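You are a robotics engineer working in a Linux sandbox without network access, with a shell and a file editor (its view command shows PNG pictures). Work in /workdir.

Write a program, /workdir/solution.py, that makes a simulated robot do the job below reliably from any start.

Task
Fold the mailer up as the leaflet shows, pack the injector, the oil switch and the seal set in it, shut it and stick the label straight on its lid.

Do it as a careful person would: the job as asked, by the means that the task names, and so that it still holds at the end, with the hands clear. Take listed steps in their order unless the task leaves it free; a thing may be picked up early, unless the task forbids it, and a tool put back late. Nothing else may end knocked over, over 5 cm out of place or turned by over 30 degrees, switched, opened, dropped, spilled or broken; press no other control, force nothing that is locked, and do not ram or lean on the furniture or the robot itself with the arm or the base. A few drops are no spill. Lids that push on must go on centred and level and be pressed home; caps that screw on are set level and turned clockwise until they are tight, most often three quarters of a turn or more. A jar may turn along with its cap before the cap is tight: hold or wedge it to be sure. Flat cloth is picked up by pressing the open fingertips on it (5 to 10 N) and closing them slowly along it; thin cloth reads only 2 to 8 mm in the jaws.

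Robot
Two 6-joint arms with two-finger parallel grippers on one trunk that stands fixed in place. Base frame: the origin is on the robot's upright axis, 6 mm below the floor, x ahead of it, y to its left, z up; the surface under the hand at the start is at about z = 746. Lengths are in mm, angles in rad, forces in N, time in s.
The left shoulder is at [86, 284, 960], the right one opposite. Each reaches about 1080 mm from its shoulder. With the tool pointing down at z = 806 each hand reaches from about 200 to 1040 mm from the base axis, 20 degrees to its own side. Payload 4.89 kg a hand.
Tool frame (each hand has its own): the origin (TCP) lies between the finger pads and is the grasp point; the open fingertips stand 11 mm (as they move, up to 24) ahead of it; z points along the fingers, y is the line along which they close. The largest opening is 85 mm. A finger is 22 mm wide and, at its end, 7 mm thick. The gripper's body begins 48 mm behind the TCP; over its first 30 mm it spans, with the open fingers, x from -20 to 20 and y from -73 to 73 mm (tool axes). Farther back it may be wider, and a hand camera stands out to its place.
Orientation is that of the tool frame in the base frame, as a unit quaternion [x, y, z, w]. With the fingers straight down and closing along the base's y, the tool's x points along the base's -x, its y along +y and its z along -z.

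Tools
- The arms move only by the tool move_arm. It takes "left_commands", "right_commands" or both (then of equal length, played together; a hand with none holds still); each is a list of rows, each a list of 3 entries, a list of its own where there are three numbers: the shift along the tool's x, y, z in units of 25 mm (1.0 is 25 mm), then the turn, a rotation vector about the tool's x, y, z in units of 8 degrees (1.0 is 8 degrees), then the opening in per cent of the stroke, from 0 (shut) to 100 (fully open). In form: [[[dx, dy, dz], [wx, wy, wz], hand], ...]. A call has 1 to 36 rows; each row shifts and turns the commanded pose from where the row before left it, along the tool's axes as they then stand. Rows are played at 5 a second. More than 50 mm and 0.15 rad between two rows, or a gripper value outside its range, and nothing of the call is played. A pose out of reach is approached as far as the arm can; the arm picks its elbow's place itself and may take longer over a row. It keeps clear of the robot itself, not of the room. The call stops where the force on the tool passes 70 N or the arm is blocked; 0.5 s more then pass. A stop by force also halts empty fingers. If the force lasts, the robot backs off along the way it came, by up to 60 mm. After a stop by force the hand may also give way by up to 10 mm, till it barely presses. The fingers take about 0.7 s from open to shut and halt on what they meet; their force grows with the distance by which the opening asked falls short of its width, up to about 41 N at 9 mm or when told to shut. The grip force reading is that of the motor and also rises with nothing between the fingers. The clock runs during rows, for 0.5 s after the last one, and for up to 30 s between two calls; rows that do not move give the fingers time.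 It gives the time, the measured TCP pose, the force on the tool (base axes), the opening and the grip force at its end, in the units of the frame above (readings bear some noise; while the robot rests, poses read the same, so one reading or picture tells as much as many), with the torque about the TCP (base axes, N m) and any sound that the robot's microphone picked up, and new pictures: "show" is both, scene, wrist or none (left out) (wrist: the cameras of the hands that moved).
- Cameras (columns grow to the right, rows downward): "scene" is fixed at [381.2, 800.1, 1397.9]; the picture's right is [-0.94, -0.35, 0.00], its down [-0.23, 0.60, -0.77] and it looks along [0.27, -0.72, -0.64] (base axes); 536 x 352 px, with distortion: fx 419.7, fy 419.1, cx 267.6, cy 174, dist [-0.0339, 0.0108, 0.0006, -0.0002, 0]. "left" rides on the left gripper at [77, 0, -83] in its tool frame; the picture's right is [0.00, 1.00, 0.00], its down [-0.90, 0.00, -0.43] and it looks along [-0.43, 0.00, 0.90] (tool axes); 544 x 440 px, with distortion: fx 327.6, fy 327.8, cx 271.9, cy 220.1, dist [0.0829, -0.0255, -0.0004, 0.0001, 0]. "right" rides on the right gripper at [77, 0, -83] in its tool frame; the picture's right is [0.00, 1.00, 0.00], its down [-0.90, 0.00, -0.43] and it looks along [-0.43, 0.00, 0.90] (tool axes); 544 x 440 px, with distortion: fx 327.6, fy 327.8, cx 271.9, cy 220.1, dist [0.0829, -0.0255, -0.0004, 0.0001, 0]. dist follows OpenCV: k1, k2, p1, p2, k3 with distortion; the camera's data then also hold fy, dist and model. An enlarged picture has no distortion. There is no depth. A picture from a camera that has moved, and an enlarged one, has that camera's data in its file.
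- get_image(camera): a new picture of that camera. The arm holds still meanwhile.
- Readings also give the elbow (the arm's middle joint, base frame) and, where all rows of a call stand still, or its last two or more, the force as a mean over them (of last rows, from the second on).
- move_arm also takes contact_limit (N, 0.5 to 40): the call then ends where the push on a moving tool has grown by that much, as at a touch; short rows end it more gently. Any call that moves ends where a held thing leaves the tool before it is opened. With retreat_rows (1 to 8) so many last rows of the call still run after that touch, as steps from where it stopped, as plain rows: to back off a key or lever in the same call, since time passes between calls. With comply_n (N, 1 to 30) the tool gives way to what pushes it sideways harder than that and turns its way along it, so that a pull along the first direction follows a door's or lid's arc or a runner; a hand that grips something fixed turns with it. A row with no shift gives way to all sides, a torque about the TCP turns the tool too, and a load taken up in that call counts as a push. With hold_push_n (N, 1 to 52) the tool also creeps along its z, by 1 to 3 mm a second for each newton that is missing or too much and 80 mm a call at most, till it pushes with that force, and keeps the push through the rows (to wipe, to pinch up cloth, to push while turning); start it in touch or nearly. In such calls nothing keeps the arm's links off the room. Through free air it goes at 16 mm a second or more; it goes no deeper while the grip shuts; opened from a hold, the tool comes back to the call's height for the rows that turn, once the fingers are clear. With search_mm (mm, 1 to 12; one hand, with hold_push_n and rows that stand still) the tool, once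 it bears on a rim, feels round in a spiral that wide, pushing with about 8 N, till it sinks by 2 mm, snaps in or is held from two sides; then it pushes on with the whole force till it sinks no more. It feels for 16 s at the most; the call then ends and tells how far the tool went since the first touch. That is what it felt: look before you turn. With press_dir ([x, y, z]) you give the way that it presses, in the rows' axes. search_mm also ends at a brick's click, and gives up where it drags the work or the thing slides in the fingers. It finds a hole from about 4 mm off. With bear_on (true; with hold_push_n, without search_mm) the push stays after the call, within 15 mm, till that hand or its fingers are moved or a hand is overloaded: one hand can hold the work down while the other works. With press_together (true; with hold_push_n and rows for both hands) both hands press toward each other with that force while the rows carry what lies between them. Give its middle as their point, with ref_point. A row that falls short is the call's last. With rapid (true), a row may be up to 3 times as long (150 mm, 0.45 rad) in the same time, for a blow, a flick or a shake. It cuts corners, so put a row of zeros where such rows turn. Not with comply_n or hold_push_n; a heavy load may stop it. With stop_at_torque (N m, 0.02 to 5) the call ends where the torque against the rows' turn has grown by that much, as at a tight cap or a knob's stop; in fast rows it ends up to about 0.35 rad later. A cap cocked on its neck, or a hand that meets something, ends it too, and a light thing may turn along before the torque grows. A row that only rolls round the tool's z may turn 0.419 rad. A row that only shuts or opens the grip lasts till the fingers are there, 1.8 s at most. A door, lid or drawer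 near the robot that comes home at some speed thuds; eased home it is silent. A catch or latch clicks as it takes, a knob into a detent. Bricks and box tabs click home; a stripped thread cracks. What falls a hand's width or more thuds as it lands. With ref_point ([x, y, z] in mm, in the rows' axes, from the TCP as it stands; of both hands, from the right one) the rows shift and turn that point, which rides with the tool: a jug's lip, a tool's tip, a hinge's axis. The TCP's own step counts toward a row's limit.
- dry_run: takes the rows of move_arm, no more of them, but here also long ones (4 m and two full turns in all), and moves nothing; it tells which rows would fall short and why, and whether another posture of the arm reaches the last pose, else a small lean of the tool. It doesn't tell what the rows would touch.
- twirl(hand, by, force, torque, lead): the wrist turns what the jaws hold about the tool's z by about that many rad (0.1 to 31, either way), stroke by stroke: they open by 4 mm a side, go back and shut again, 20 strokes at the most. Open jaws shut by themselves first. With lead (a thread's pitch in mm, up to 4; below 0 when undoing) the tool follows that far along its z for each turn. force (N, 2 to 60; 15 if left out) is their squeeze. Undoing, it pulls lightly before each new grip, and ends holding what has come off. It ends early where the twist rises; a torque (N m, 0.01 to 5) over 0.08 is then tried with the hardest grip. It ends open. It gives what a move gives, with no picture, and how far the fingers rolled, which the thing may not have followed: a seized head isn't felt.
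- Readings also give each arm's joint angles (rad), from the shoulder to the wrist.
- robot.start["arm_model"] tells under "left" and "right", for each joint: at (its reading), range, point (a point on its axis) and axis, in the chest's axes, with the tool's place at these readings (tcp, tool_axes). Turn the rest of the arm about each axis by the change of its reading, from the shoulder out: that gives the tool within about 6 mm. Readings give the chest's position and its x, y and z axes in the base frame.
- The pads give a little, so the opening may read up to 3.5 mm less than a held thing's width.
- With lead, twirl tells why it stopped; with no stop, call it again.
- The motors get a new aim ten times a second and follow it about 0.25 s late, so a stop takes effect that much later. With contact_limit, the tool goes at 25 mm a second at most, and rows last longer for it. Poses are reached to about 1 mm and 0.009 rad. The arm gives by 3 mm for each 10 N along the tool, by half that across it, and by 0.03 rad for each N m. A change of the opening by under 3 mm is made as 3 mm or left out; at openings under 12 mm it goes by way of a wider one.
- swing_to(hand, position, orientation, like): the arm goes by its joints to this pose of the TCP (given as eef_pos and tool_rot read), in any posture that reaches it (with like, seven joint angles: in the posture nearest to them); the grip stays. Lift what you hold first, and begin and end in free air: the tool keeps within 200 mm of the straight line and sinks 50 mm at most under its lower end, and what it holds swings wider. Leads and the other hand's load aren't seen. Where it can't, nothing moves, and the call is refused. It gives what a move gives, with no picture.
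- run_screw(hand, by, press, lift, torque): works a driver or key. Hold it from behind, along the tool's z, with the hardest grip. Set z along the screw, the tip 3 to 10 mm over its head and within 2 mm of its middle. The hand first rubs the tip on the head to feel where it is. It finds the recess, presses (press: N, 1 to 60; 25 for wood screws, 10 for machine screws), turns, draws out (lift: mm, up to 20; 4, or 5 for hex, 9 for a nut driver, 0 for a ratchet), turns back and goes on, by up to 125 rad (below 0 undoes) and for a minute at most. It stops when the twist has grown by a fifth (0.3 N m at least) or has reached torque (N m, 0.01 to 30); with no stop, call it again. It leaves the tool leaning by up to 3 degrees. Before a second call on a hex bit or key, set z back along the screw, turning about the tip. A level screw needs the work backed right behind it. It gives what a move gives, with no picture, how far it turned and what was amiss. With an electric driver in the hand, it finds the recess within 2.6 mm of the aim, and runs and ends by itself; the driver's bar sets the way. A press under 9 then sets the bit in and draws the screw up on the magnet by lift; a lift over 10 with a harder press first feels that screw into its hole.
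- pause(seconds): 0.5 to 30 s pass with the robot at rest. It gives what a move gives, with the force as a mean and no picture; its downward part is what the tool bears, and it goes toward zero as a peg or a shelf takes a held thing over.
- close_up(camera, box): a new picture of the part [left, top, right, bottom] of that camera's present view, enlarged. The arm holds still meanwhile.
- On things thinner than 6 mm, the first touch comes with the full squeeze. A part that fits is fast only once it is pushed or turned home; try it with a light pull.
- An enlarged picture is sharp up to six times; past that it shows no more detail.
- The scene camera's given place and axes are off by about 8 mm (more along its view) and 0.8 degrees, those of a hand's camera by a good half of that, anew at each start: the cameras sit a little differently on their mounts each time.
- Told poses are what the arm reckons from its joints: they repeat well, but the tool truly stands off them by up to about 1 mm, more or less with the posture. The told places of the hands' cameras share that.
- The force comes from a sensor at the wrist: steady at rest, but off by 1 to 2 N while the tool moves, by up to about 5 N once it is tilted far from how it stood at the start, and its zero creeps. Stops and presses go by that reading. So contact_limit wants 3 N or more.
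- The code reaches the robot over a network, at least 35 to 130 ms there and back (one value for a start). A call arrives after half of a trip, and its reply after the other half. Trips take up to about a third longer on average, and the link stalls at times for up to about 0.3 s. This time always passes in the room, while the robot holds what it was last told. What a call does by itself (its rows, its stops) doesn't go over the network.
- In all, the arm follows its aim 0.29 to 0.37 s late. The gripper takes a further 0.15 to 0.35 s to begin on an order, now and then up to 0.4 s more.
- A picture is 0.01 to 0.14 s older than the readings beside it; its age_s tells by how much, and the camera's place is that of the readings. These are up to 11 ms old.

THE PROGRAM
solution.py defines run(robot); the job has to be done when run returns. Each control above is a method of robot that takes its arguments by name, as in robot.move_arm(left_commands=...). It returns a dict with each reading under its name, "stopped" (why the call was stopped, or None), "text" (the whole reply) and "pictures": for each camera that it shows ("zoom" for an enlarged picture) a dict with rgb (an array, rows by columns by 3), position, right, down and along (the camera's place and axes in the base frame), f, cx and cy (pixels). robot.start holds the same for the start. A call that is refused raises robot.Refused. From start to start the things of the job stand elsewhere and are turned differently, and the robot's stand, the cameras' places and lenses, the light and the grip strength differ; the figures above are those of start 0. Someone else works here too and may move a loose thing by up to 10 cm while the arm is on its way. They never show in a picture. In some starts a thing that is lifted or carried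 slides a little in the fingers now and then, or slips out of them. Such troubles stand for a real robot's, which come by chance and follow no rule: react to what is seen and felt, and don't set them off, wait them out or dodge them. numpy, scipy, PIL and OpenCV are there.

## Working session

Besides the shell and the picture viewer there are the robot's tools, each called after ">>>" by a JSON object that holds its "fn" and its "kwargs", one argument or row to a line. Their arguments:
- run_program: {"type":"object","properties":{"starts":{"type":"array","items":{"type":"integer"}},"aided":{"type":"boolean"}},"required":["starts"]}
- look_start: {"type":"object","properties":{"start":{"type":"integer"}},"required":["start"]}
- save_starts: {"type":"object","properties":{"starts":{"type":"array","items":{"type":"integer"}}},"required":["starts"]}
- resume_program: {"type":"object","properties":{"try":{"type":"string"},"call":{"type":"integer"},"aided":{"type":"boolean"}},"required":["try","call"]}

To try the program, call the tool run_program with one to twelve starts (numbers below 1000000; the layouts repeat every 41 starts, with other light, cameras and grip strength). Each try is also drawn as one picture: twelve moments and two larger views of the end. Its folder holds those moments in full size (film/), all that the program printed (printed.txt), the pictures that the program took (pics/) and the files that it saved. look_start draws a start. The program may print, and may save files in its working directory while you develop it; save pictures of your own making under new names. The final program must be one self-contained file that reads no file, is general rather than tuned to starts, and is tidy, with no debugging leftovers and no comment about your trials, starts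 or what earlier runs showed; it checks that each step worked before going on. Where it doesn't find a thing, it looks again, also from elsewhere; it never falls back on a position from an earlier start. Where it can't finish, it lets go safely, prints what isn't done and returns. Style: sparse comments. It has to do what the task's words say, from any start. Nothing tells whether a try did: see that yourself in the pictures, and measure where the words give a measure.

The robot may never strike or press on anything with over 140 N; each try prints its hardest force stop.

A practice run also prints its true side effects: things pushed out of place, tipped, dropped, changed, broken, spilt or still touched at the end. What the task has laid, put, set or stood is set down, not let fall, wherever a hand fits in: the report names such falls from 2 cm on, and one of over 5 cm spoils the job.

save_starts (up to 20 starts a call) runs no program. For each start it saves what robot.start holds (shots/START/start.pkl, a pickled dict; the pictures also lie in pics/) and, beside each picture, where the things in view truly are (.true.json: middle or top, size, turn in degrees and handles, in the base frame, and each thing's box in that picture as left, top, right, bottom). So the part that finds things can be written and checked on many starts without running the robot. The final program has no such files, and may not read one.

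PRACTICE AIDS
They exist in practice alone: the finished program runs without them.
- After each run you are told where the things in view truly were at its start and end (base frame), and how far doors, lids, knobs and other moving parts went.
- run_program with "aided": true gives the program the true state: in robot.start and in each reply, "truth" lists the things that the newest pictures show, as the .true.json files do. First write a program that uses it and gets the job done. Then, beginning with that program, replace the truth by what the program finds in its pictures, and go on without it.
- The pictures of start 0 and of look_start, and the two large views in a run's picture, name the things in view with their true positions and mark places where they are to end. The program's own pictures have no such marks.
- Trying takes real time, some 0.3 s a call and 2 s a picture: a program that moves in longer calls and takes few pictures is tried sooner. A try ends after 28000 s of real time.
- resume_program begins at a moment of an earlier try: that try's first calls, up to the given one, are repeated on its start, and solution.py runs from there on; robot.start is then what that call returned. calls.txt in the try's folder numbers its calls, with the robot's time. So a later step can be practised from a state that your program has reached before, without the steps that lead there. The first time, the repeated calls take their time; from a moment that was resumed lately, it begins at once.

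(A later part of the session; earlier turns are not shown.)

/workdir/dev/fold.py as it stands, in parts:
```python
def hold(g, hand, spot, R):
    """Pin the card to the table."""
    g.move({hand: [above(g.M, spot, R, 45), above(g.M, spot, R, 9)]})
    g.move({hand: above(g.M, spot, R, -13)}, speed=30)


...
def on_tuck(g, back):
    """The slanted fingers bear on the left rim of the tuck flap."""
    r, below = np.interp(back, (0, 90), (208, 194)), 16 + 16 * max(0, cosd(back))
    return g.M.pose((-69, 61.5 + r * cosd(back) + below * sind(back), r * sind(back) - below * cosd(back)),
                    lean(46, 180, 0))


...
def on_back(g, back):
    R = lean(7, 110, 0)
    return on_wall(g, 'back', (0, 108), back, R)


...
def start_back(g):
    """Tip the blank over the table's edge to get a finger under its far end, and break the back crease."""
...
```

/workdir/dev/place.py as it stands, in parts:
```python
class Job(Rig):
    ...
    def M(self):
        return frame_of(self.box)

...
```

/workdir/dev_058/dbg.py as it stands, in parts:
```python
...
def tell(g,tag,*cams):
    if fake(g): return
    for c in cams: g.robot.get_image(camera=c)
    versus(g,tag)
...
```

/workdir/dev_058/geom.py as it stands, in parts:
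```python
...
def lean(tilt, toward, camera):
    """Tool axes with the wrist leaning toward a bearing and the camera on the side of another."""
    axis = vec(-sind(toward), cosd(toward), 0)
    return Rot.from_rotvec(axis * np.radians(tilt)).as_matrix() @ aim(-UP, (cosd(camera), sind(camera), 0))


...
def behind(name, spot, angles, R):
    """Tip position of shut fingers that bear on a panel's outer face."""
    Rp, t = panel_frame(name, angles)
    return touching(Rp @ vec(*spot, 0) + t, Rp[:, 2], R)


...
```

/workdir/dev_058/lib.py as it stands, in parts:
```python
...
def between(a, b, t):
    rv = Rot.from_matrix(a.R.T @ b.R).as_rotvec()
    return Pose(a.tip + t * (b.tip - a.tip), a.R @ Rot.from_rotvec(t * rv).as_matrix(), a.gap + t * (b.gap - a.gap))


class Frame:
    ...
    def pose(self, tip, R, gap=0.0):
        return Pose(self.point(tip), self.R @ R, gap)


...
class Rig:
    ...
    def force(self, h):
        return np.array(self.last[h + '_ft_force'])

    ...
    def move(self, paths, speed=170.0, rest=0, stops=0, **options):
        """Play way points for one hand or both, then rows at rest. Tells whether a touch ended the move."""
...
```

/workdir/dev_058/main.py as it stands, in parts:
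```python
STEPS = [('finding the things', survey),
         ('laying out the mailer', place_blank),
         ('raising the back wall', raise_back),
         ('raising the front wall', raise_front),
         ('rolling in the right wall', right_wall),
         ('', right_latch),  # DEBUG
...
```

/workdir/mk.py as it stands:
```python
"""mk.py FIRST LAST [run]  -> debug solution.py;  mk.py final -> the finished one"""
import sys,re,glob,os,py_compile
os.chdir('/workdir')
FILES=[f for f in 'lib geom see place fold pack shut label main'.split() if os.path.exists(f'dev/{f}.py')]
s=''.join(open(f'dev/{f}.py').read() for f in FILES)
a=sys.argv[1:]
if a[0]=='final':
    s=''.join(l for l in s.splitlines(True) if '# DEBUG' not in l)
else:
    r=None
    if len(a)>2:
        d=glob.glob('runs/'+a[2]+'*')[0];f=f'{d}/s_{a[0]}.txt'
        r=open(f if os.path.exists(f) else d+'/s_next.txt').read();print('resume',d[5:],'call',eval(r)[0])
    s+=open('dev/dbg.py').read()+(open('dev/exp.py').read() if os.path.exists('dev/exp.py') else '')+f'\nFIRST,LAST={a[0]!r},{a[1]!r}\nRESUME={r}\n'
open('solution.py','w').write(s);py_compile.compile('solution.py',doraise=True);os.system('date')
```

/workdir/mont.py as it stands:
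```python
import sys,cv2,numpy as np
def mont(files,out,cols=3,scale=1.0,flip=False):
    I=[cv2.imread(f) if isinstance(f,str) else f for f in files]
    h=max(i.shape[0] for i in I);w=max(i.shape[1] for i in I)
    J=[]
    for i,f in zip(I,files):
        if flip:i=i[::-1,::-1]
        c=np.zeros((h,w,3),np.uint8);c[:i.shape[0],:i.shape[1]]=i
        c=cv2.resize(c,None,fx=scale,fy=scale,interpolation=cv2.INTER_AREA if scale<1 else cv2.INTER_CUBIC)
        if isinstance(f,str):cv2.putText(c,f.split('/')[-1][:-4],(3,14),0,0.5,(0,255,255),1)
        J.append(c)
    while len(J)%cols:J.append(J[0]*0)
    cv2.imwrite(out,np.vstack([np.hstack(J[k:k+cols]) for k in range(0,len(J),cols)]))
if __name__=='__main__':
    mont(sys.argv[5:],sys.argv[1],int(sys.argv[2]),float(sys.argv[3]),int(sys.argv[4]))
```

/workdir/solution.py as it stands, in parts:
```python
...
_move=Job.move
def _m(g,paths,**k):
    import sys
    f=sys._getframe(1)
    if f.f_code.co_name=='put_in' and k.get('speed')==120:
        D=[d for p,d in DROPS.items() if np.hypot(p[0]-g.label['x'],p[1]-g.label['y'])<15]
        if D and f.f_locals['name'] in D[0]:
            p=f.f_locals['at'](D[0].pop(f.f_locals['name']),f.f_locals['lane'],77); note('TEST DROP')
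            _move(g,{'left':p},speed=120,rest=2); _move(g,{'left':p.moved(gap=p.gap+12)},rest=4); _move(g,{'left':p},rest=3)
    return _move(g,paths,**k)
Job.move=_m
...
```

>>> {"fn": "run_program", "kwargs": {
  "starts": [26,27,31,30,35,16],
  "aided": true
}}

```text
start 26: the program ran to its end; ended at 82 s after 43 calls; force stops 0; side effects: sk mailer right back ear is still touched; picture: runs/061_start26/film.png
truly, at the start (base frame, mm): mailer middle [657.0, -31.0, 740.0], turned 133.0 degrees; injector middle [799.0, 291.0, 750.0], turned -172.0 degrees; mailer inside top [654.0, -33.0, 742.0], turned 133.0 degrees; oil switch middle [559.0, 369.0, 755.0], turned 84.0 degrees; seal set middle [599.0, 279.0, 750.0], turned -131.0 degrees; label middle [667.0, -337.0, 814.0], turned -91.0 degrees; mailer back wall middle [589.0, -94.0, 740.0], turned to -0.0 degrees (shut 90.0, open 0.0); mailer lid middle [523.0, -155.0, 740.0], turned to -0.0 degrees (shut 90.0, open 0.0); mailer right lid wing middle [444.0, -72.0, 740.0], turned to 0.0 degrees (shut 90.0, open 0.0); mailer right back ear middle [503.0, 0.0, 740.0], turned to 0.0 degrees (shut 90.0, open 0.0); mailer tuck flap middle [460.0, -215.0, 740.0], turned to -0.0 degrees (shut 90.0, open 0.0); mailer left lid wing middle [601.0, -240.0, 740.0], turned to 0.0 degrees (shut 90.0, open 0.0); mailer left back ear middle [677.0, -186.0, 740.0], turned to 0.0 degrees (shut 90.0, open 0.0); mailer right outer wall middle [565.0, 67.0, 740.0], turned to 0.0 degrees (shut 90.0, open 0.0); mailer left outer wall middle [748.0, -129.0, 740.0], turned to 0.0 degrees (shut 90.0, open 0.0); mailer right wall top middle [542.0, 92.0, 740.0], turned to 0.0 degrees (shut 90.0, open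 0.0)
truly, at the end (base frame, mm): mailer middle [493.0, 41.0, 740.0], turned -102.0 degrees; injector middle [799.0, 291.0, 750.0], turned -172.0 degrees; mailer inside top [497.0, 40.0, 742.0], turned -102.0 degrees; oil switch middle [559.0, 369.0, 755.0], turned 84.0 degrees; seal set middle [667.0, 337.0, 750.0], turned -131.0 degrees; label middle [667.0, -337.0, 814.0], turned -91.0 degrees; mailer left front ear middle [430.0, 184.0, 740.0], turned to 0.5 degrees (shut 90.0, open 0.0); mailer right back ear middle [555.0, -102.0, 740.0], turned to 0.0 degrees (shut 90.0, open 0.0); mailer right wall top middle [458.0, -123.0, 740.0], turned to -0.0 degrees (shut 90.0, open 0.0); mailer left wall top middle [527.0, 205.0, 740.0], turned to 0.0 degrees (shut 90.0, open 0.0); mailer right outer wall middle [465.0, -90.0, 740.0], turned to 0.0 degrees (shut 90.0, open 0.0); mailer right inner wall middle [451.0, -156.0, 740.0], turned to 0.0 degrees (shut 90.0, open 0.0); mailer left outer wall middle [520.0, 172.0, 740.0], turned to 0.0 degrees (shut 90.0, open 0.0); mailer left inner wall middle [534.0, 238.0, 740.0], turned to 0.0 degrees (shut 90.0, open 0.0); mailer right lid wing middle [649.0, -109.0, 740.0], turned to 0.0 degrees (shut 90.0, open 0.0); mailer front wall middle [403.0, 60.0, 740.0], turned to -0.0 degrees (shut 90.0, open 0.0)
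truly, parts that move: mailer back wall turns from 90 (shut) to 0 (open) degrees: -0 at the start, -0 to -0 on the way, -0 at the end; mailer lid turns from 90 (shut) to 0 (open) degrees: -0 at the start, -0 to -0 on the way, 0 at the end; mailer right lid wing turns from 90 (shut) to 0 (open) degrees: 0 at the start, 0 to 0 on the way, 0 at the end; mailer right back ear turns from 90 (shut) to 0 (open) degrees: 0 at the start, 0 to 0 on the way, 0 at the end; mailer tuck flap turns from 90 (shut) to 0 (open) degrees: -0 at the start, -0 to -0 on the way, -0 at the end; mailer left lid wing turns from 90 (shut) to 0 (open) degrees: 0 at the start, 0 to 0 on the way, 0 at the end; mailer left back ear turns from 90 (shut) to 0 (open) degrees: 0 at the start, 0 to 0 on the way, 0 at the end; mailer right outer wall turns from 90 (shut) to 0 (open) degrees: 0 at the start, -0.4 to 0 on the way, 0 at the end

start 27: the program ran to its end; ended at 127 s after 72 calls; force stops 0; side effects: sk mailer back is still touched; sk mailer right inner is still touched; picture: runs/061_start27/film.png
truly, at the start (base frame, mm): mailer middle [745.0, 158.0, 740.0], turned -84.0 degrees; injector middle [957.0, 548.0, 749.0], turned 146.0 degrees; mailer inside top [749.0, 159.0, 741.0], turned -84.0 degrees; oil switch middle [946.0, 392.0, 754.0], turned 94.0 degrees; seal set middle [707.0, 469.0, 749.0], turned -134.0 degrees; label middle [934.0, -92.0, 813.0], turned -59.0 degrees; mailer right front ear middle [668.0, 22.0, 740.0], turned to -0.0 degrees (shut 90.0, open 0.0); mailer right inner wall middle [766.0, -42.0, 740.0], turned to 0.0 degrees (shut 90.0, open 0.0); mailer right wall top middle [762.0, -9.0, 740.0], turned to 0.0 degrees (shut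 90.0, open 0.0); mailer right outer wall middle [759.0, 25.0, 740.0], turned to 0.0 degrees (shut 90.0, open 0.0); mailer front wall middle [653.0, 149.0, 740.0], turned to 0.0 degrees (shut 90.0, open 0.0); mailer left inner wall middle [724.0, 358.0, 740.0], turned to 0.0 degrees (shut 90.0, open 0.0); mailer right back ear middle [848.0, 41.0, 740.0], turned to 0.0 degrees (shut 90.0, open 0.0); mailer left wall top middle [727.0, 325.0, 740.0], turned to 0.0 degrees (shut 90.0, open 0.0); mailer left front ear middle [641.0, 275.0, 740.0], turned to -0.0 degrees (shut 90.0, open 0.0); mailer left outer wall middle [731.0, 291.0, 740.0], turned to 0.0 degrees (shut 90.0, open 0.0)
truly, at the end (base frame, mm): mailer middle [593.0, 118.0, 740.0], turned -88.0 degrees; injector middle [909.0, 548.0, 749.0], turned 146.0 degrees; mailer inside top [597.0, 118.0, 741.0], turned -88.0 degrees; oil switch middle [918.0, 399.0, 754.0], turned 94.0 degrees; seal set middle [707.0, 469.0, 749.0], turned -134.0 degrees; label middle [934.0, -92.0, 813.0], turned -59.0 degrees; mailer back wall middle [629.0, 119.0, 758.0], turned to 144.8 degrees (shut 90.0, open 0.0); mailer right inner wall middle [600.0, -83.0, 740.0], turned to 0.3 degrees (shut 90.0, open 0.0); mailer right wall top middle [598.0, -50.0, 740.0], turned to -0.3 degrees (shut 90.0, open 0.0); mailer lid middle [555.0, 117.0, 809.0], turned to 0.8 degrees (shut 90.0, open 0.0); mailer right outer wall middle [597.0, -16.0, 740.0], turned to 0.0 degrees (shut 90.0, open 0.0); mailer right back ear middle [640.0, -6.0, 764.0], turned to -19.5 degrees (shut 90.0, open 0.0); mailer right lid wing middle [558.0, 2.0, 810.0], turned to -0.0 degrees (shut 90.0, open 0.0); mailer left back ear middle [631.0,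 245.0, 764.0], turned to -19.5 degrees (shut 90.0, open 0.0); mailer front wall middle [501.0, 115.0, 740.0], turned to -0.3 degrees (shut 90.0, open 0.0); mailer left lid wing middle [550.0, 231.0, 810.0], turned to 0.0 degrees (shut 90.0, open 0.0)
truly, parts that move: mailer right front ear turns from 90 (shut) to 0 (open) degrees: -0 at the start, -0 to -0 on the way, 0 at the end; mailer right inner wall turns from 90 (shut) to 0 (open) degrees: 0 at the start, 0 to 0.3 on the way, 0.3 at the end; mailer right wall top turns from 90 (shut) to 0 (open) degrees: 0 at the start, -0.3 to 0 on the way, -0.3 at the end; mailer right outer wall turns from 90 (shut) to 0 (open) degrees: 0 at the start, 0 to 0 on the way, 0 at the end; mailer front wall turns from 90 (shut) to 0 (open) degrees: 0 at the start, -0.3 to 0 on the way, -0.3 at the end; mailer left inner wall turns from 90 (shut) to 0 (open) degrees: 0 at the start, 0 to 0 on the way, 0 at the end; mailer right back ear turns from 90 (shut) to 0 (open) degrees: 0 at the start, -19.5 to 0 on the way, -19.5 at the end; mailer left wall top turns from 90 (shut) to 0 (open) degrees: 0 at the start, 0 to 0 on the way, 0 at the end

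start 31: the program ran to its end; ended at 99 s after 54 calls; force stops 0; side effects: sk mailer back is still touched; sk mailer right inner is still touched; picture: runs/061_start31/film.png
truly, at the start (base frame, mm): mailer middle [693.0, 138.0, 746.0], turned -75.0 degrees; injector middle [842.0, 542.0, 755.0], turned 91.0 degrees; mailer inside top [697.0, 139.0, 747.0], turned -75.0 degrees; oil switch middle [755.0, 573.0, 760.0], turned -101.0 degrees; seal set middle [648.0, 499.0, 755.0], turned 30.0 degrees; label middle [932.0, -107.0, 819.0], turned -89.0 degrees; mailer right front ear middle [638.0, -8.0, 746.0], turned to -0.0 degrees (shut 90.0, open 0.0); mailer front wall middle [604.0, 114.0, 746.0], turned to 0.0 degrees (shut 90.0, open 0.0); mailer right outer wall middle [728.0, 9.0, 746.0], turned to 0.0 degrees (shut 90.0, open 0.0); mailer right wall top middle [736.0, -24.0, 746.0], turned to 0.0 degrees (shut 90.0, open 0.0); mailer right inner wall middle [745.0, -56.0, 746.0], turned to 0.0 degrees (shut 90.0, open 0.0); mailer right back ear middle [813.0, 39.0, 746.0], turned to 0.0 degrees (shut 90.0, open 0.0); mailer left front ear middle [572.0, 238.0, 746.0], turned to -0.0 degrees (shut 90.0, open 0.0); mailer back wall middle [782.0, 162.0, 746.0], turned to -0.0 degrees (shut 90.0, open 0.0); mailer left inner wall middle [640.0, 333.0, 746.0], turned to 0.0 degrees (shut 90.0, open 0.0); mailer left outer wall middle [658.0, 268.0, 746.0], turned to 0.0 degrees (shut 90.0, open 0.0)
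truly, at the end (base frame, mm): mailer middle [583.0, 60.0, 746.0], turned -85.0 degrees; injector middle [842.0, 542.0, 755.0], turned 91.0 degrees; mailer inside top [587.0, 60.0, 747.0], turned -85.0 degrees; oil switch middle [755.0, 573.0, 760.0], turned -101.0 degrees; seal set middle [648.0, 499.0, 755.0], turned 30.0 degrees; label middle [932.0, -107.0, 819.0], turned -89.0 degrees; mailer back wall middle [619.0, 63.0, 763.0], turned to 145.7 degrees (shut 90.0, open 0.0); mailer right inner wall middle [600.0, -140.0, 746.0], turned to 0.4 degrees (shut 90.0, open 0.0); mailer right wall top middle [597.0, -107.0, 746.0], turned to -0.3 degrees (shut 90.0, open 0.0); mailer lid middle [544.0, 57.0, 813.0], turned to 0.9 degrees (shut 90.0, open 0.0); mailer right outer wall middle [595.0, -73.0, 746.0], turned to 0.0 degrees (shut 90.0, open 0.0); mailer right back ear middle [637.0, -61.0, 771.0], turned to -22.0 degrees (shut 90.0, open 0.0); mailer right lid wing middle [553.0, -58.0, 814.0], turned to 0.0 degrees (shut 90.0, open 0.0); mailer left back ear middle [615.0, 189.0, 771.0], turned to -22.0 degrees (shut 90.0, open 0.0); mailer front wall middle [491.0, 52.0, 746.0], turned to -0.3 degrees (shut 90.0, open 0.0); mailer left lid wing middle [533.0, 171.0, 814.0], turned to -0.0 degrees (shut 90.0, open 0.0)
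truly, parts that move: mailer right front ear turns from 90 (shut) to 0 (open) degrees: -0 at the start, -0 to -0 on the way, 0 at the end; mailer front wall turns from 90 (shut) to 0 (open) degrees: 0 at the start, -0.3 to 0 on the way, -0.3 at the end; mailer right outer wall turns from 90 (shut) to 0 (open) degrees: 0 at the start, 0 to 0 on the way, 0 at the end; mailer right wall top turns from 90 (shut) to 0 (open) degrees: 0 at the start, -0.4 to 0 on the way, -0.3 at the end; mailer right inner wall turns from 90 (shut) to 0 (open) degrees: 0 at the start, 0 to 0.4 on the way, 0.4 at the end; mailer right back ear turns from 90 (shut) to 0 (open) degrees: 0 at the start, -22 to 0 on the way, -22 at the end; mailer left front ear turns from 90 (shut) to 0 (open) degrees: -0 at the start, -0.5 to -0 on the way, -0.5 at the end; mailer back wall turns from 90 (shut) to 0 (open) degrees: -0 at the start, -0.9 to 145.7 on the way, 145.7 at the end

start 30: the program ran to its end; ended at 97 s after 54 calls; force stops 0; side effects: sk mailer back is still touched; sk mailer right inner is still touched; picture: runs/061_start30/film.png
truly, at the start (base frame, mm): mailer middle [572.0, 107.0, 744.0], turned -113.0 degrees; injector middle [665.0, 444.0, 754.0], turned 143.0 degrees; mailer inside top [576.0, 105.0, 746.0], turned -113.0 degrees; oil switch middle [504.0, 522.0, 759.0], turned -89.0 degrees; seal set middle [542.0, 418.0, 754.0], turned 47.0 degrees; label middle [793.0, -182.0, 818.0], turned -104.0 degrees; mailer right outer wall middle [520.0, -17.0, 744.0], turned to 0.0 degrees (shut 90.0, open 0.0); mailer right back ear middle [606.0, -46.0, 744.0], turned to 0.0 degrees (shut 90.0, open 0.0); mailer right wall top middle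 [507.0, -48.0, 744.0], turned to 0.0 degrees (shut 90.0, open 0.0); mailer right inner wall middle [494.0, -79.0, 744.0], turned to 0.0 degrees (shut 90.0, open 0.0); mailer back wall middle [657.0, 71.0, 744.0], turned to -0.0 degrees (shut 90.0, open 0.0); mailer right front ear middle [439.0, 25.0, 744.0], turned to -0.0 degrees (shut 90.0, open 0.0); mailer right lid wing middle [697.0, -70.0, 744.0], turned to 0.0 degrees (shut 90.0, open 0.0); mailer front wall middle [488.0, 142.0, 744.0], turned to 0.0 degrees (shut 90.0, open 0.0); mailer left front ear middle [538.0, 259.0, 744.0], turned to -0.0 degrees (shut 90.0, open 0.0); mailer lid middle [740.0, 36.0, 744.0], turned to -0.0 degrees (shut 90.0, open 0.0)
truly, at the end (base frame, mm): mailer middle [461.0, 43.0, 744.0], turned -88.0 degrees; injector middle [665.0, 444.0, 754.0], turned 143.0 degrees; mailer inside top [465.0, 43.0, 746.0], turned -88.0 degrees; oil switch middle [504.0, 522.0, 759.0], turned -89.0 degrees; seal set middle [542.0, 418.0, 754.0], turned 47.0 degrees; label middle [793.0, -182.0, 818.0], turned -104.0 degrees; mailer back wall middle [497.0, 44.0, 762.0], turned to 145.3 degrees (shut 90.0, open 0.0); mailer right inner wall middle [468.0, -158.0, 744.0], turned to 0.4 degrees (shut 90.0, open 0.0); mailer right wall top middle [467.0, -125.0, 744.0], turned to -0.4 degrees (shut 90.0, open 0.0); mailer lid middle [423.0, 41.0, 813.0], turned to 0.8 degrees (shut 90.0, open 0.0); mailer right outer wall middle [465.0, -91.0, 745.0], turned to 0.0 degrees (shut 90.0, open 0.0); mailer right back ear middle [508.0, -81.0, 769.0], turned to -20.9 degrees (shut 90.0, open 0.0); mailer right lid wing middle [425.0, -73.0, 813.0], turned to 0.0 degrees (shut 90.0, open 0.0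); mailer left back ear middle [500.0, 170.0, 769.0], turned to -20.9 degrees (shut 90.0, open 0.0); mailer front wall middle [369.0, 40.0, 744.0], turned to -0.2 degrees (shut 90.0, open 0.0); mailer left lid wing middle [418.0, 156.0, 813.0], turned to 0.0 degrees (shut 90.0, open 0.0)
truly, parts that move: mailer right outer wall turns from 90 (shut) to 0 (open) degrees: 0 at the start, -0.1 to 0 on the way, 0 at the end; mailer right back ear turns from 90 (shut) to 0 (open) degrees: 0 at the start, -20.9 to 0 on the way, -20.9 at the end; mailer right wall top turns from 90 (shut) to 0 (open) degrees: 0 at the start, -0.4 to 0 on the way, -0.4 at the end; mailer right inner wall turns from 90 (shut) to 0 (open) degrees: 0 at the start, 0 to 0.4 on the way, 0.4 at the end; mailer back wall turns from 90 (shut) to 0 (open) degrees: -0 at the start, -0.7 to 145.3 on the way, 145.3 at the end; mailer right front ear turns from 90 (shut) to 0 (open) degrees: -0 at the start, -0.2 to -0 on the way, -0.2 at the end; mailer right lid wing turns from 90 (shut) to 0 (open) degrees: 0 at the start, 0 to 0 on the way, 0 at the end; mailer front wall turns from 90 (shut) to 0 (open) degrees: 0 at the start, -0.2 to 0 on the way, -0.2 at the end

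start 35: the program ran to its end; ended at 99 s after 54 calls; force stops 0; side effects: sk mailer right inner is still touched; sk mailer back is still touched; picture: runs/061_start35/film.png
truly, at the start (base frame, mm): mailer middle [691.0, 162.0, 737.0], turned -132.0 degrees; injector middle [765.0, 514.0, 746.0], turned -37.0 degrees; mailer inside top [694.0, 160.0, 738.0], turned -132.0 degrees; oil switch middle [595.0, 409.0, 751.0], turned -49.0 degrees; seal set middle [922.0, 445.0, 746.0], turned 107.0 degrees; label middle [686.0, -292.0, 810.0], turned -56.0 degrees; mailer right inner wall middle [557.0, 13.0, 737.0], turned to 0.0 degrees (shut 90.0, open 0.0); mailer right wall top middle [579.0, 38.0, 737.0], turned to 0.0 degrees (shut 90.0, open 0.0); mailer right outer wall middle [602.0, 63.0, 737.0], turned to 0.0 degrees (shut 90.0, open 0.0); mailer right back ear middle [673.0, 7.0, 737.0], turned to 0.0 degrees (shut 90.0, open 0.0); mailer right front ear middle [539.0, 128.0, 737.0], turned to -0.0 degrees (shut 90.0, open 0.0); mailer right lid wing middle [751.0, -46.0, 737.0], turned to 0.0 degrees (shut 90.0, open 0.0); mailer front wall middle [623.0, 224.0, 737.0], turned to 0.0 degrees (shut 90.0, open 0.0); mailer left front ear middle [709.0, 318.0, 737.0], turned to -0.0 degrees (shut 90.0, open 0.0); mailer back wall middle [760.0, 101.0, 737.0], turned to -0.0 degrees (shut 90.0, open 0.0); label feeder middle [716.0, -271.0, 773.0], turned -56.0 degrees
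truly, at the end (base frame, mm): mailer middle [531.0, 90.0, 737.0], turned -83.0 degrees; injector middle [765.0, 514.0, 746.0], turned -37.0 degrees; seal set middle [922.0, 445.0, 746.0], turned 107.0 degrees; label middle [686.0, -292.0, 810.0], turned -56.0 degrees; mailer back wall middle [577.0, 95.0, 763.0], turned to 121.5 degrees (shut 90.0, open 0.0); mailer right inner wall middle [557.0, -110.0, 737.0], turned to 0.3 degrees (shut 90.0, open 0.0); mailer right wall top middle [553.0, -77.0, 737.0], turned to -0.3 degrees (shut 90.0, open 0.0); mailer right outer wall middle [549.0, -43.0, 737.0], turned to 0.0 degrees (shut 90.0, open 0.0); mailer right back ear middle [593.0, -31.0, 761.0], turned to 1.4 degrees (shut 90.0, open 0.0); mailer lid middle [528.0, 89.0, 839.0], turned to 1.5 degrees (shut 90.0, open 0.0); mailer right lid wing middle [543.0, -25.0, 840.0], turned to 0.0 degrees (shut 90.0, open 0.0); mailer right front ear middle [458.0, -48.0, 736.0], turned to -0.0 degrees (shut 90.0, open 0.0); mailer left lid wing middle [513.0, 203.0, 840.0], turned to -0.1 degrees (shut 90.0, open 0.0); mailer front wall middle [440.0, 78.0, 736.0], turned to -0.2 degrees (shut 90.0, open 0.0); mailer tuck flap middle [481.0, 83.0, 911.0], turned to 1.2 degrees (shut 90.0, open 0.0); label feeder middle [716.0, -271.0, 773.0], turned -56.0 degrees
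truly, parts that move: mailer right inner wall turns from 90 (shut) to 0 (open) degrees: 0 at the start, 0 to 1 on the way, 0.3 at the end; mailer right wall top turns from 90 (shut) to 0 (open) degrees: 0 at the start, -0.3 to 1.3 on the way, -0.3 at the end; mailer right outer wall turns from 90 (shut) to 0 (open) degrees: 0 at the start, -0.1 to 4.4 on the way, 0 at the end; mailer right back ear turns from 90 (shut) to 0 (open) degrees: 0 at the start, 0 to 2.2 on the way, 1.4 at the end; mailer right front ear turns from 90 (shut) to 0 (open) degrees: -0 at the start, -0 to -0 on the way, -0 at the end; mailer right lid wing turns from 90 (shut) to 0 (open) degrees: 0 at the start, 0 to 0 on the way, 0 at the end; mailer front wall turns from 90 (shut) to 0 (open) degrees: 0 at the start, -0.2 to 0 on the way, -0.2 at the end; mailer left front ear turns from 90 (shut) to 0 (open) degrees: -0 at the start, -0 to -0 on the way, 0 at the end

start 16: the program ran to its end; ended at 75 s after 45 calls; force stops 0; side effects: sk mailer left back ear is still touched; sk mailer left side is still touched; picture: runs/061_start16/film.png
truly, at the start (base frame, mm): mailer middle [742.0, 115.0, 750.0], turned 124.0 degrees; injector middle [841.0, 352.0, 760.0], turned 13.0 degrees; mailer inside top [739.0, 113.0, 752.0], turned 124.0 degrees; oil switch middle [677.0, 372.0, 765.0], turned 125.0 degrees; seal set middle [560.0, 373.0, 760.0], turned -92.0 degrees; label middle [541.0, -235.0, 824.0], turned -119.0 degrees; mailer left lid wing middle [653.0, -82.0, 750.0], turned to 0.0 degrees (shut 90.0, open 0.0); mailer left back ear middle [737.0, -41.0, 750.0], turned to 0.0 degrees (shut 90.0, open 0.0); mailer lid middle [590.0, 14.0,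 750.0], turned to -0.0 degrees (shut 90.0, open 0.0); label feeder middle [574.0, -253.0, 786.0], turned -119.0 degrees; mailer tuck flap middle [518.0, -34.0, 750.0], turned to -0.0 degrees (shut 90.0, open 0.0); mailer back wall middle [665.0, 64.0, 750.0], turned to -0.0 degrees (shut 90.0, open 0.0); mailer right inner wall middle [631.0, 282.0, 750.0], turned to 0.0 degrees (shut 90.0, open 0.0); mailer right wall top middle [649.0, 255.0, 750.0], turned to 0.0 degrees (shut 90.0, open 0.0); mailer left outer wall middle [816.0, 3.0, 750.0], turned to 0.0 degrees (shut 90.0, open 0.0); mailer left wall top middle [835.0, -25.0, 750.0], turned to 0.0 degrees (shut 90.0, open 0.0)
truly, at the end (base frame, mm): mailer middle [578.0, 153.0, 750.0], turned 155.0 degrees; injector middle [841.0, 352.0, 760.0], turned 13.0 degrees; mailer inside top [576.0, 149.0, 752.0], turned 155.0 degrees; oil switch middle [693.0, 402.0, 765.0], turned 125.0 degrees; seal set middle [576.0, 471.0, 760.0], turned -91.0 degrees; label middle [541.0, -235.0, 824.0], turned -119.0 degrees; mailer left back ear middle [656.0, 17.0, 750.0], turned to 0.0 degrees (shut 90.0, open 0.0); mailer right front ear middle [500.0, 288.0, 750.0], turned to 0.0 degrees (shut 90.0, open 0.0); mailer right wall top middle [425.0, 223.0, 750.0], turned to 0.0 degrees (shut 90.0, open 0.0); mailer left wall top middle [730.0, 83.0, 750.0], turned to 0.0 degrees (shut 90.0, open 0.0); mailer right inner wall middle [395.0, 237.0, 750.0], turned to 0.0 degrees (shut 90.0, open 0.0); mailer left outer wall middle [700.0, 97.0, 750.0], turned to -0.0 degrees (shut 90.0, open 0.0); mailer right outer wall middle [456.0, 209.0, 750.0], turned to -0.0 degrees (shut 90.0, open 0.0); mailer left inner wall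 middle [761.0, 69.0, 750.0], turned to 0.0 degrees (shut 90.0, open 0.0); mailer left lid wing middle [605.0, -62.0, 750.0], turned to 0.0 degrees (shut 90.0, open 0.0); mailer back wall middle [539.0, 69.0, 750.0], turned to -0.0 degrees (shut 90.0, open 0.0)
truly, parts that move: mailer left lid wing turns from 90 (shut) to 0 (open) degrees: 0 at the start, 0 to 0 on the way, 0 at the end; mailer left back ear turns from 90 (shut) to 0 (open) degrees: 0 at the start, 0 to 0 on the way, 0 at the end; mailer lid turns from 90 (shut) to 0 (open) degrees: -0 at the start, -0 to -0 on the way, 0 at the end; mailer tuck flap turns from 90 (shut) to 0 (open) degrees: -0 at the start, -0 to -0 on the way, -0 at the end; mailer back wall turns from 90 (shut) to 0 (open) degrees: -0 at the start, -0 to -0 on the way, -0 at the end; mailer right inner wall turns from 90 (shut) to 0 (open) degrees: 0 at the start, 0 to 0 on the way, 0 at the end; mailer right wall top turns from 90 (shut) to 0 (open) degrees: 0 at the start, 0 to 0 on the way, 0 at the end; mailer left outer wall turns from 90 (shut) to 0 (open) degrees: 0 at the start, 0 to 0 on the way, -0 at the end
```

```bash
cd /workdir && grep -h Error runs/061*/log.txt | sort | uniq -c; sed -n '/STAGE raise_back/,/CRASH/p' runs/061_start35/log.txt | cut -c1-170; echo; sed -n '/STAGE raise_back/,/CRASH/p' runs/061_start30/log.txt | cut -c1-170 | tail -9;  echo; sed -n '/STAGE raise_back/,/STAGE raise_front/p' runs/055_start41/log.txt | cut -c1-170 | tail -14; grep "SEE end" runs/061*/log.txt; grep -h "^off" runs/061_start35/log.txt; cd runs; python3 ../mont.py /tmp/a.png 3 0.9 0 $(ls 061_start35/pics/*.png | tail -3) $(ls 061_start30/pics/*.png | tail -3)
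```

```text
      6 TypeError: _m() takes 2 positional arguments but 5 were given
STAGE raise_back 35 t=59
t=63.3 | r 10,-101,8 e 0,-1,1 F 0,0,0 g 0.0 | l -110,272,13 e 0,0,-1 F 1,1,1 g 0.0
t=65.5 | r 10,-101,-18 e 0,-1,1 F -1,0,1 g 0.0
t=67.0 | l -69,272,12 e 0,0,0 F 1,0,0 g 0.0
t=68.7 | r 10,-101,11 e 0,-1,1 F -1,0,-1 g 0.0
t=69.9 | r 10,-101,51 e 0,-1,1 F 0,0,0 g 0.0
t=71.8 | r 43,14,13 e -1,-1,0 F -1,1,0 g 0.0
t=73.3 | r 43,14,4 e -1,-1,13 F 2,-4,28 g 0.0
t=77.3 | l -69,131,184 e 0,0,0 F 1,1,0 g 0.0
SEE up err -0.3,-1.3,1.0 -1.1d t0 | back=67 lid=11
t=80.1 | l -69,255,69 e 0,0,0 F 1,0,0 g 0.0
t=81.4 | r 43,14,31 e 0,-1,0 F -1,1,-1 g 0.0
t=83.4 | r 197,14,13 e -1,-1,0 F -1,1,0 g 0.0
t=84.9 | r 198,15,3 e 0,0,13 F 0,-4,31 g 0.0
t=88.6 | l -68,-51,160 e 1,0,1 F 2,1,0 g 0.0
t=91.2 | l 1,43,37 e 0,0,1 F -1,1,1 g 0.0
t=99.1 | l 2,31,20 e 0,1,2 F -1,4,5 g 0.0
CRASH Traceback (most recent call last):

SEE up err -0.3,-1.8,0.2 -1.3d t0 | back=67 lid=11
t=76.8 | l -69,254,69 e 0,-2,0 F -1,1,0 g 0.0
t=78.0 | r 44,15,30 e 0,0,-1 F -1,-1,0 g 0.0
t=80.1 | r 199,14,11 e 1,-1,-1 F -1,-1,0 g 0.0
t=81.6 | r 199,14,3 e 1,-1,13 F 0,-9,40 g 0.0
t=86.2 | l -70,-52,159 e -1,-1,0 F 0,1,1 g 0.0
t=88.8 | l 1,43,37 e -1,0,1 F -1,1,2 g 0.0
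t=96.7 | l 1,32,23 e -1,1,6 F -1,3,13 g 0.0
CRASH Traceback (most recent call last):

t=97.4 | l -199,14,13 e -1,-1,0 F 1,0,0 g 0.0
t=98.9 | l -199,15,3 e -1,0,13 F 3,-7,39 g 0.0
t=102.7 | r 70,-52,160 e 1,-1,1 F 0,1,1 g 0.0
t=105.4 | r 0,42,38 e 1,-1,1 F 1,2,2 g 0.0
t=113.4 | r -1,31,23 e 1,0,6 F 2,4,13 g 0.0
t=115.5 | r -1,31,23 e 1,0,5 F 2,3,12 g 0.0
SEE held 158 err -1.6,-2.8,0.5 1.8d t0 | Lbe=-24 Rbe=-24 back=146
t=116.8 | r -1,42,37 e 0,-1,0 F 0,1,0 g 0.0
t=119.5 | r 70,-52,159 e 1,-1,1 F 0,0,1 g 0.0
t=122.9 | r 69,175,164 e 0,-1,0 F 0,0,1 g 0.0
t=127.0 | r 245,64,245 e 0,0,0 F 0,0,1 g 0.0
SEE measure 0.97 err -0.3,0.5,0.5 0.5d t0 back=85/85 Rbe=-9/? Lbe=-10/-9 | 
t=129.4 | l -197,22,80 e 0,-1,0 F 0,0,0 g 0.0
STAGE raise_front 68 t=129
runs/061_start16/log.txt:SEE end err 121.9,115.8,0.4 31.3d t0 | 
runs/061_start26/log.txt:SEE end err 68.7,2.8,0.2 77.6d t0 | 
runs/061_start27/log.txt:SEE end err 0.6,-2.1,0.4 -1.9d t0 | Lbe=-19 Rbe=-19 back=145
runs/061_start30/log.txt:SEE end err -0.3,-1.8,0.2 -1.3d t0 | Lbe=-21 Rbe=-21 back=145
runs/061_start31/log.txt:SEE end err 0.4,-1.5,0.5 -1.8d t0 | Lbe=-22 Rbe=-22 back=146
runs/061_start35/log.txt:SEE end err 3.8,-27.4,1.0 4.9d t0 | back=122
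off [-64.  135.5   0. ] -44.2
off [-3.7 11.2  0. ] -0.4
off [-1.6 -0.2  0. ] -0.0
```

View /tmp/a.png

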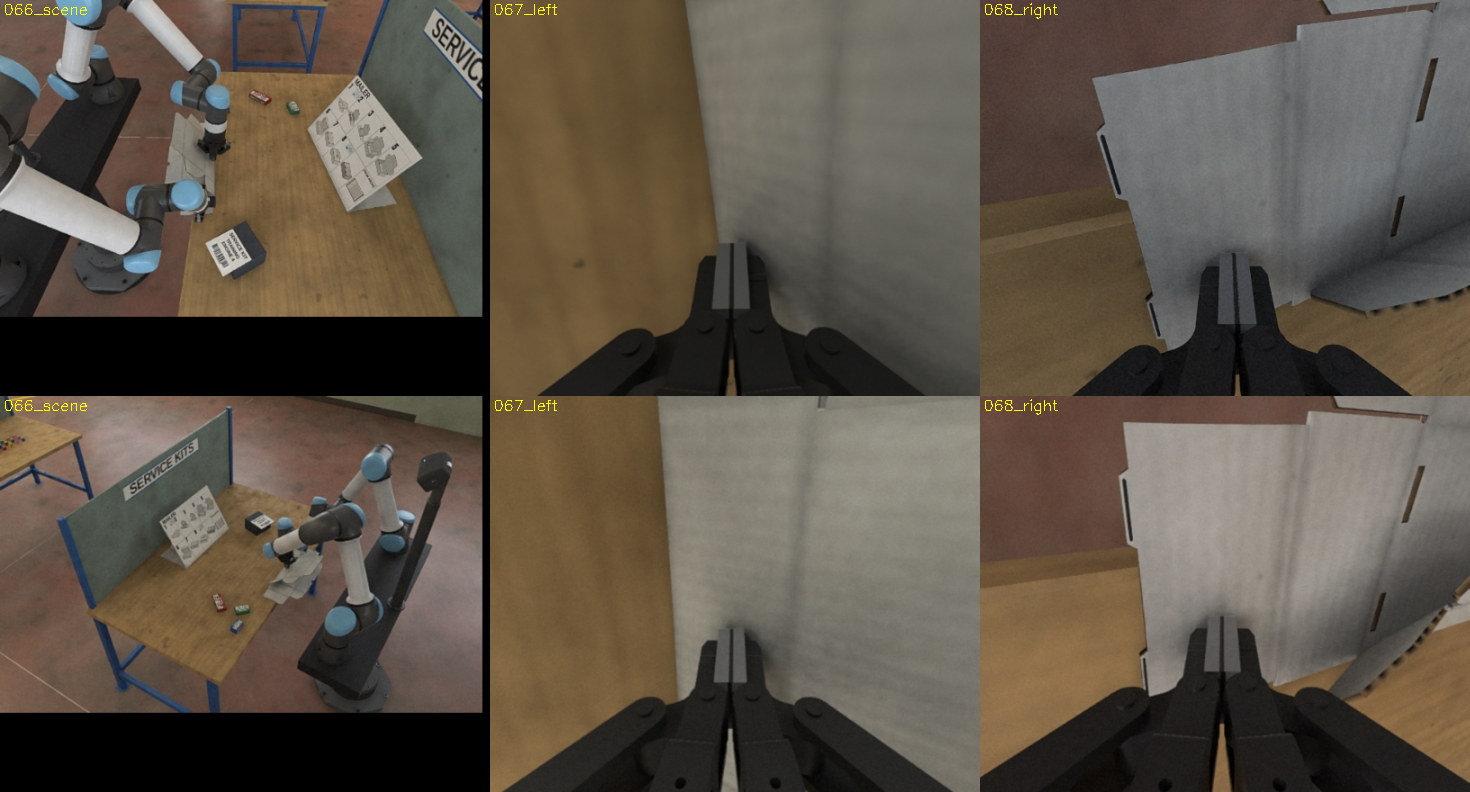

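```bash
cd /workdir && for d in runs/05[125]*; do echo -n "$(sed -n '/STAGE raise_back/,/STAGE raise_front/p' $d/log.txt | grep -E "l -(19|20)[0-9],1[0-9],[2-5] " | head -1 | sed 's/.* F [-0-9]*,[-0-9]*,//; s/ g.*//')N $(grep -m1 'SEE held' $d/log.txt | awk '{print $5,$6}'); "; done; echo; grep -E "r (19|20)[0-9],1[0-9],[2-5] " runs/061*/log.txt | cut -c1-100
mv dev/exp.py drops.py; sed -i 's/def _m(g,paths,\*\*k)/def _m(g,paths,*a,**k)/; s/return _move(g,paths,\*\*k)/return _move(g,paths,*a,**k)/' drops.py
cat > dev/exp.py <<'E'
def raise_back(g):
    start_back(g)
    hold(g, 'right', (205, 15), lean(25, 0, -90))
    R = lean(20, 160, 0)
    def t(s): tell(g, '%s F%s T%s'%(s,(g.force('right')@g.M.R).round(),(np.array(g.last['right_ft_torque'])@g.M.R).round(2)), 'scene','right')
    t('start')
    arc = [on_tuck(g, a) for a in np.linspace(25, 130, 8)]
    down = [g.M.pose(behind('lid', (-50, 205), {'back': 127}, R), R), on_back(g, 128)]
    g.move({'left': arc[:6]}, speed=150); t('100')
    g.move({'left': arc[6:]}, speed=150); t('130')
    g.move({'left': down[0]}, speed=100); t('lid')
    g.move({'left': between(*down,.5)}, speed=100); t('half')
    g.move({'left': down[1]}, speed=100); t('wall')
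    g.move({'left': on_back(g, 158)}, speed=40, rest=10); t('158')
STEPS[2]=('',raise_back)
E
python3 mk.py raise_back raise_back 061_start35
```

```text
36N -0.5,-1.8,0.8 1.2d; 37N -1.0,-4.3,-0.1 1.2d; 37N -0.1,-2.5,0.8 1.0d; 46N -0.7,-3.2,0.6 0.8d; 38N -1.3,-1.5,0.5 1.3d; 33N -0.5,-2.2,0.7 1.7d; 33N -0.4,-0.8,-0.2 1.4d; N ; 39N -1.6,-0.7,1.0 1.2d; 34N -1.0,-0.5,0.2 1.3d; 35N -1.5,-0.0,-0.1 0.9d; 37N -0.3,-4.1,0.5 1.7d; 36N -1.2,-1.6,-0.4 1.0d; 32N -0.9,-1.3,1.0 1.5d; 38N 0.1,-3.1,0.3 1.6d; 34N -0.9,-3.3,0.0 1.2d; 34N -0.9,-1.5,0.0 1.5d; 35N -0.2,-3.1,0.7 1.0d; 38N -0.7,-3.0,-0.3 1.2d; 36N -1.2,-2.1,0.3 1.6d; 34N -1.0,-3.7,0.4 1.8d; 39N -1.6,-2.8,0.5 1.8d; 30N -1.5,-0.2,0.1 1.4d; N ; 38N -0.1,-4.0,0.4 1.7d; 35N -0.5,-3.1,0.0 1.4d; 35N 0.1,-2.9,0.5 0.9d; 35N -0.1,-0.3,0.9 2.0d; 37N 0.6,-4.1,0.3 1.6d; 36N 0.3,-3.4,-0.2 1.3d; 
runs/061_start27/log.txt:t=111.5 | r 199,15,3 e 1,0,13 F 1,-8,31 g 0.0
runs/061_start30/log.txt:t=81.6 | r 199,14,3 e 1,-1,13 F 0,-9,40 g 0.0
runs/061_start31/log.txt:t=83.2 | r 198,14,3 e 0,-1,13 F 0,-6,29 g 0.0
runs/061_start35/log.txt:t=84.9 | r 198,15,3 e 0,0,13 F 0,-4,31 g 0.0
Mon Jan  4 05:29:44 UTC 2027
resume 061_start35 call 35
```

>>> {"fn": "resume_program", "kwargs": {
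  "try": "061_start35",
  "call": 35,
  "aided": true
}}

```text
start 35: the program ran to its end; ended at 98 s after 36 calls; force stops 0; side effects: sk mailer back is still touched; sk mailer right inner is still touched; picture: runs/062_start35/film.png
truly, at the start (base frame, mm): mailer middle [691.0, 162.0, 737.0], turned -132.0 degrees; injector middle [765.0, 514.0, 746.0], turned -37.0 degrees; mailer inside top [694.0, 160.0, 738.0], turned -132.0 degrees; oil switch middle [595.0, 409.0, 751.0], turned -49.0 degrees; seal set middle [922.0, 445.0, 746.0], turned 107.0 degrees; label middle [686.0, -292.0, 810.0], turned -56.0 degrees; mailer right inner wall middle [557.0, 13.0, 737.0], turned to 0.0 degrees (shut 90.0, open 0.0); mailer right wall top middle [579.0, 38.0, 737.0], turned to 0.0 degrees (shut 90.0, open 0.0); mailer right outer wall middle [602.0, 63.0, 737.0], turned to 0.0 degrees (shut 90.0, open 0.0); mailer right back ear middle [673.0, 7.0, 737.0], turned to 0.0 degrees (shut 90.0, open 0.0); mailer right front ear middle [539.0, 128.0, 737.0], turned to -0.0 degrees (shut 90.0, open 0.0); mailer right lid wing middle [751.0, -46.0, 737.0], turned to 0.0 degrees (shut 90.0, open 0.0); mailer front wall middle [623.0, 224.0, 737.0], turned to 0.0 degrees (shut 90.0, open 0.0); mailer left front ear middle [709.0, 318.0, 737.0], turned to -0.0 degrees (shut 90.0, open 0.0); mailer back wall middle [760.0, 101.0, 737.0], turned to -0.0 degrees (shut 90.0, open 0.0); label feeder middle [716.0, -271.0, 773.0], turned -56.0 degrees
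truly, at the end (base frame, mm): mailer middle [555.0, 94.0, 737.0], turned -89.0 degrees; injector middle [765.0, 514.0, 746.0], turned -37.0 degrees; mailer inside top [559.0, 95.0, 738.0], turned -89.0 degrees; seal set middle [922.0, 445.0, 746.0], turned 107.0 degrees; label middle [686.0, -292.0, 810.0], turned -56.0 degrees; mailer back wall middle [592.0, 95.0, 755.0], turned to 143.0 degrees (shut 90.0, open 0.0); mailer right inner wall middle [557.0, -107.0, 737.0], turned to 0.4 degrees (shut 90.0, open 0.0); mailer right wall top middle [556.0, -73.0, 737.0], turned to -0.4 degrees (shut 90.0, open 0.0); mailer lid middle [519.0, 94.0, 809.0], turned to 0.8 degrees (shut 90.0, open 0.0); mailer right outer wall middle [556.0, -40.0, 737.0], turned to 0.0 degrees (shut 90.0, open 0.0); mailer right back ear middle [598.0, -32.0, 759.0], turned to -14.0 degrees (shut 90.0, open 0.0); mailer right lid wing middle [519.0, -21.0, 809.0], turned to 0.0 degrees (shut 90.0, open 0.0); mailer front wall middle [463.0, 94.0, 736.0], turned to -0.2 degrees (shut 90.0, open 0.0); mailer left lid wing middle [517.0, 209.0, 809.0], turned to 0.0 degrees (shut 90.0, open 0.0); mailer right front ear middle [465.0, -34.0, 736.0], turned to -0.0 degrees (shut 90.0, open 0.0); mailer tuck flap middle [449.0, 93.0, 860.0], turned to 1.2 degrees (shut 90.0, open 0.0)
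truly, parts that move: mailer right inner wall turns from 90 (shut) to 0 (open) degrees: 0 at the start, 0 to 0.4 on the way, 0.4 at the end; mailer right wall top turns from 90 (shut) to 0 (open) degrees: 0 at the start, -0.4 to 0.4 on the way, -0.4 at the end; mailer right outer wall turns from 90 (shut) to 0 (open) degrees: 0 at the start, 0 to 2.3 on the way, 0 at the end; mailer right back ear turns from 90 (shut) to 0 (open) degrees: 0 at the start, -14 to 0 on the way, -14 at the end; mailer right front ear turns from 90 (shut) to 0 (open) degrees: -0 at the start, -0 to -0 on the way, -0 at the end; mailer right lid wing turns from 90 (shut) to 0 (open) degrees: 0 at the start, 0 to 0 on the way, 0 at the end; mailer front wall turns from 90 (shut) to 0 (open) degrees: 0 at the start, -0.2 to 0 on the way, -0.2 at the end; mailer left front ear turns from 90 (shut) to 0 (open) degrees: -0 at the start, -0 to -0 on the way, 0 at the end
```

```bash
cd /workdir && tail -18 runs/062*/log.txt | cut -c1-170
```

```text
t=80.4 | r 43,14,32 e -1,-1,1 F 0,0,-1 g 0.0
t=82.4 | r 198,14,12 e 0,-1,0 F 0,1,0 g 0.0
t=83.9 | r 198,14,3 e 0,-1,13 F 1,-7,32 g 0.0
SEE start F[ 1. -7. 32.] T[-0.26  0.08  0.02] err 0.7,-3.3,1.0 -1.1d t0 | 
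t=87.8 | l -69,43,194 e 0,0,0 F 0,1,1 g 0.0
SEE 100 F[ 0. -7. 32.] T[-0.24  0.1   0.06] err 0.7,-3.3,7.0 -1.1d t3 | Router=2 lid=8
t=89.4 | l -68,-51,160 e 1,0,1 F 1,1,1 g 0.0
SEE 130 F[ 1. -7. 32.] T[-0.27  0.09  0.06] err 0.7,-3.3,1.0 -1.1d t0 | lid=8
t=91.1 | l -42,-15,116 e 0,0,0 F -1,2,1 g 0.0
SEE lid F[-1. -7. 31.] T[-0.26  0.12  0.07] err 0.7,-3.3,1.0 -1.1d t0 | back=123 lid=6
t=92.5 | l -21,14,76 e 0,0,0 F -1,1,2 g 0.0
SEE half F[-0. -7. 32.] T[-0.26  0.1   0.05] err 0.7,-3.3,1.0 -1.1d t0 | back=124 lid=5
t=94.0 | l 2,43,37 e 0,0,1 F -1,2,3 g 0.0
SEE wall F[-0. -8. 33.] T[-0.33  0.11  0.1 ] err 0.7,-3.3,1.0 -1.1d t0 | back=122
t=97.4 | l 2,33,24 e 0,3,7 F -1,6,13 g 0.0
SEE 158 F[ 0. -6. 31.] T[-0.29  0.11  0.09] err 0.7,-3.3,1.0 -1.1d t0 | Lbe=-13 Rbe=-13 back=143
DONE 68 t=97
SEE end err 0.7,-3.3,1.0 -1.1d t0 | Lbe=-13 Rbe=-14 back=143
```

```bash
cd /workdir && python3 - <<'E'
s=open('dev/exp.py').read()
a,b=s.index("    g.move({'left': arc[:6]"),s.index("    g.move({'left': on_back(g, 158)")
s=s[:a]+"""    g.move({'left': arc}, speed=150); t('130')
    g.move({'left': down}, speed=100); t('wall')
"""+s[b:]
s=s.replace("    t('start')\n","")
open('dev/exp.py','w').write(s)
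E
python3 mk.py raise_back raise_back 061_start35; cd runs/061_start35; ls film; python3 ../../mont.py /tmp/a.png 3 1 0 $(ls film/* | tail -3)
```

```text
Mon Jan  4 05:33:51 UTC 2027
resume 061_start35 call 35
00_0s.png
01_14s.png
02_19s.png
03_32s.png
04_43s.png
05_54s.png
06_63s.png
07_77s.png
08_77s.png
09_89s.png
10_99s.png
11_99s.png
```

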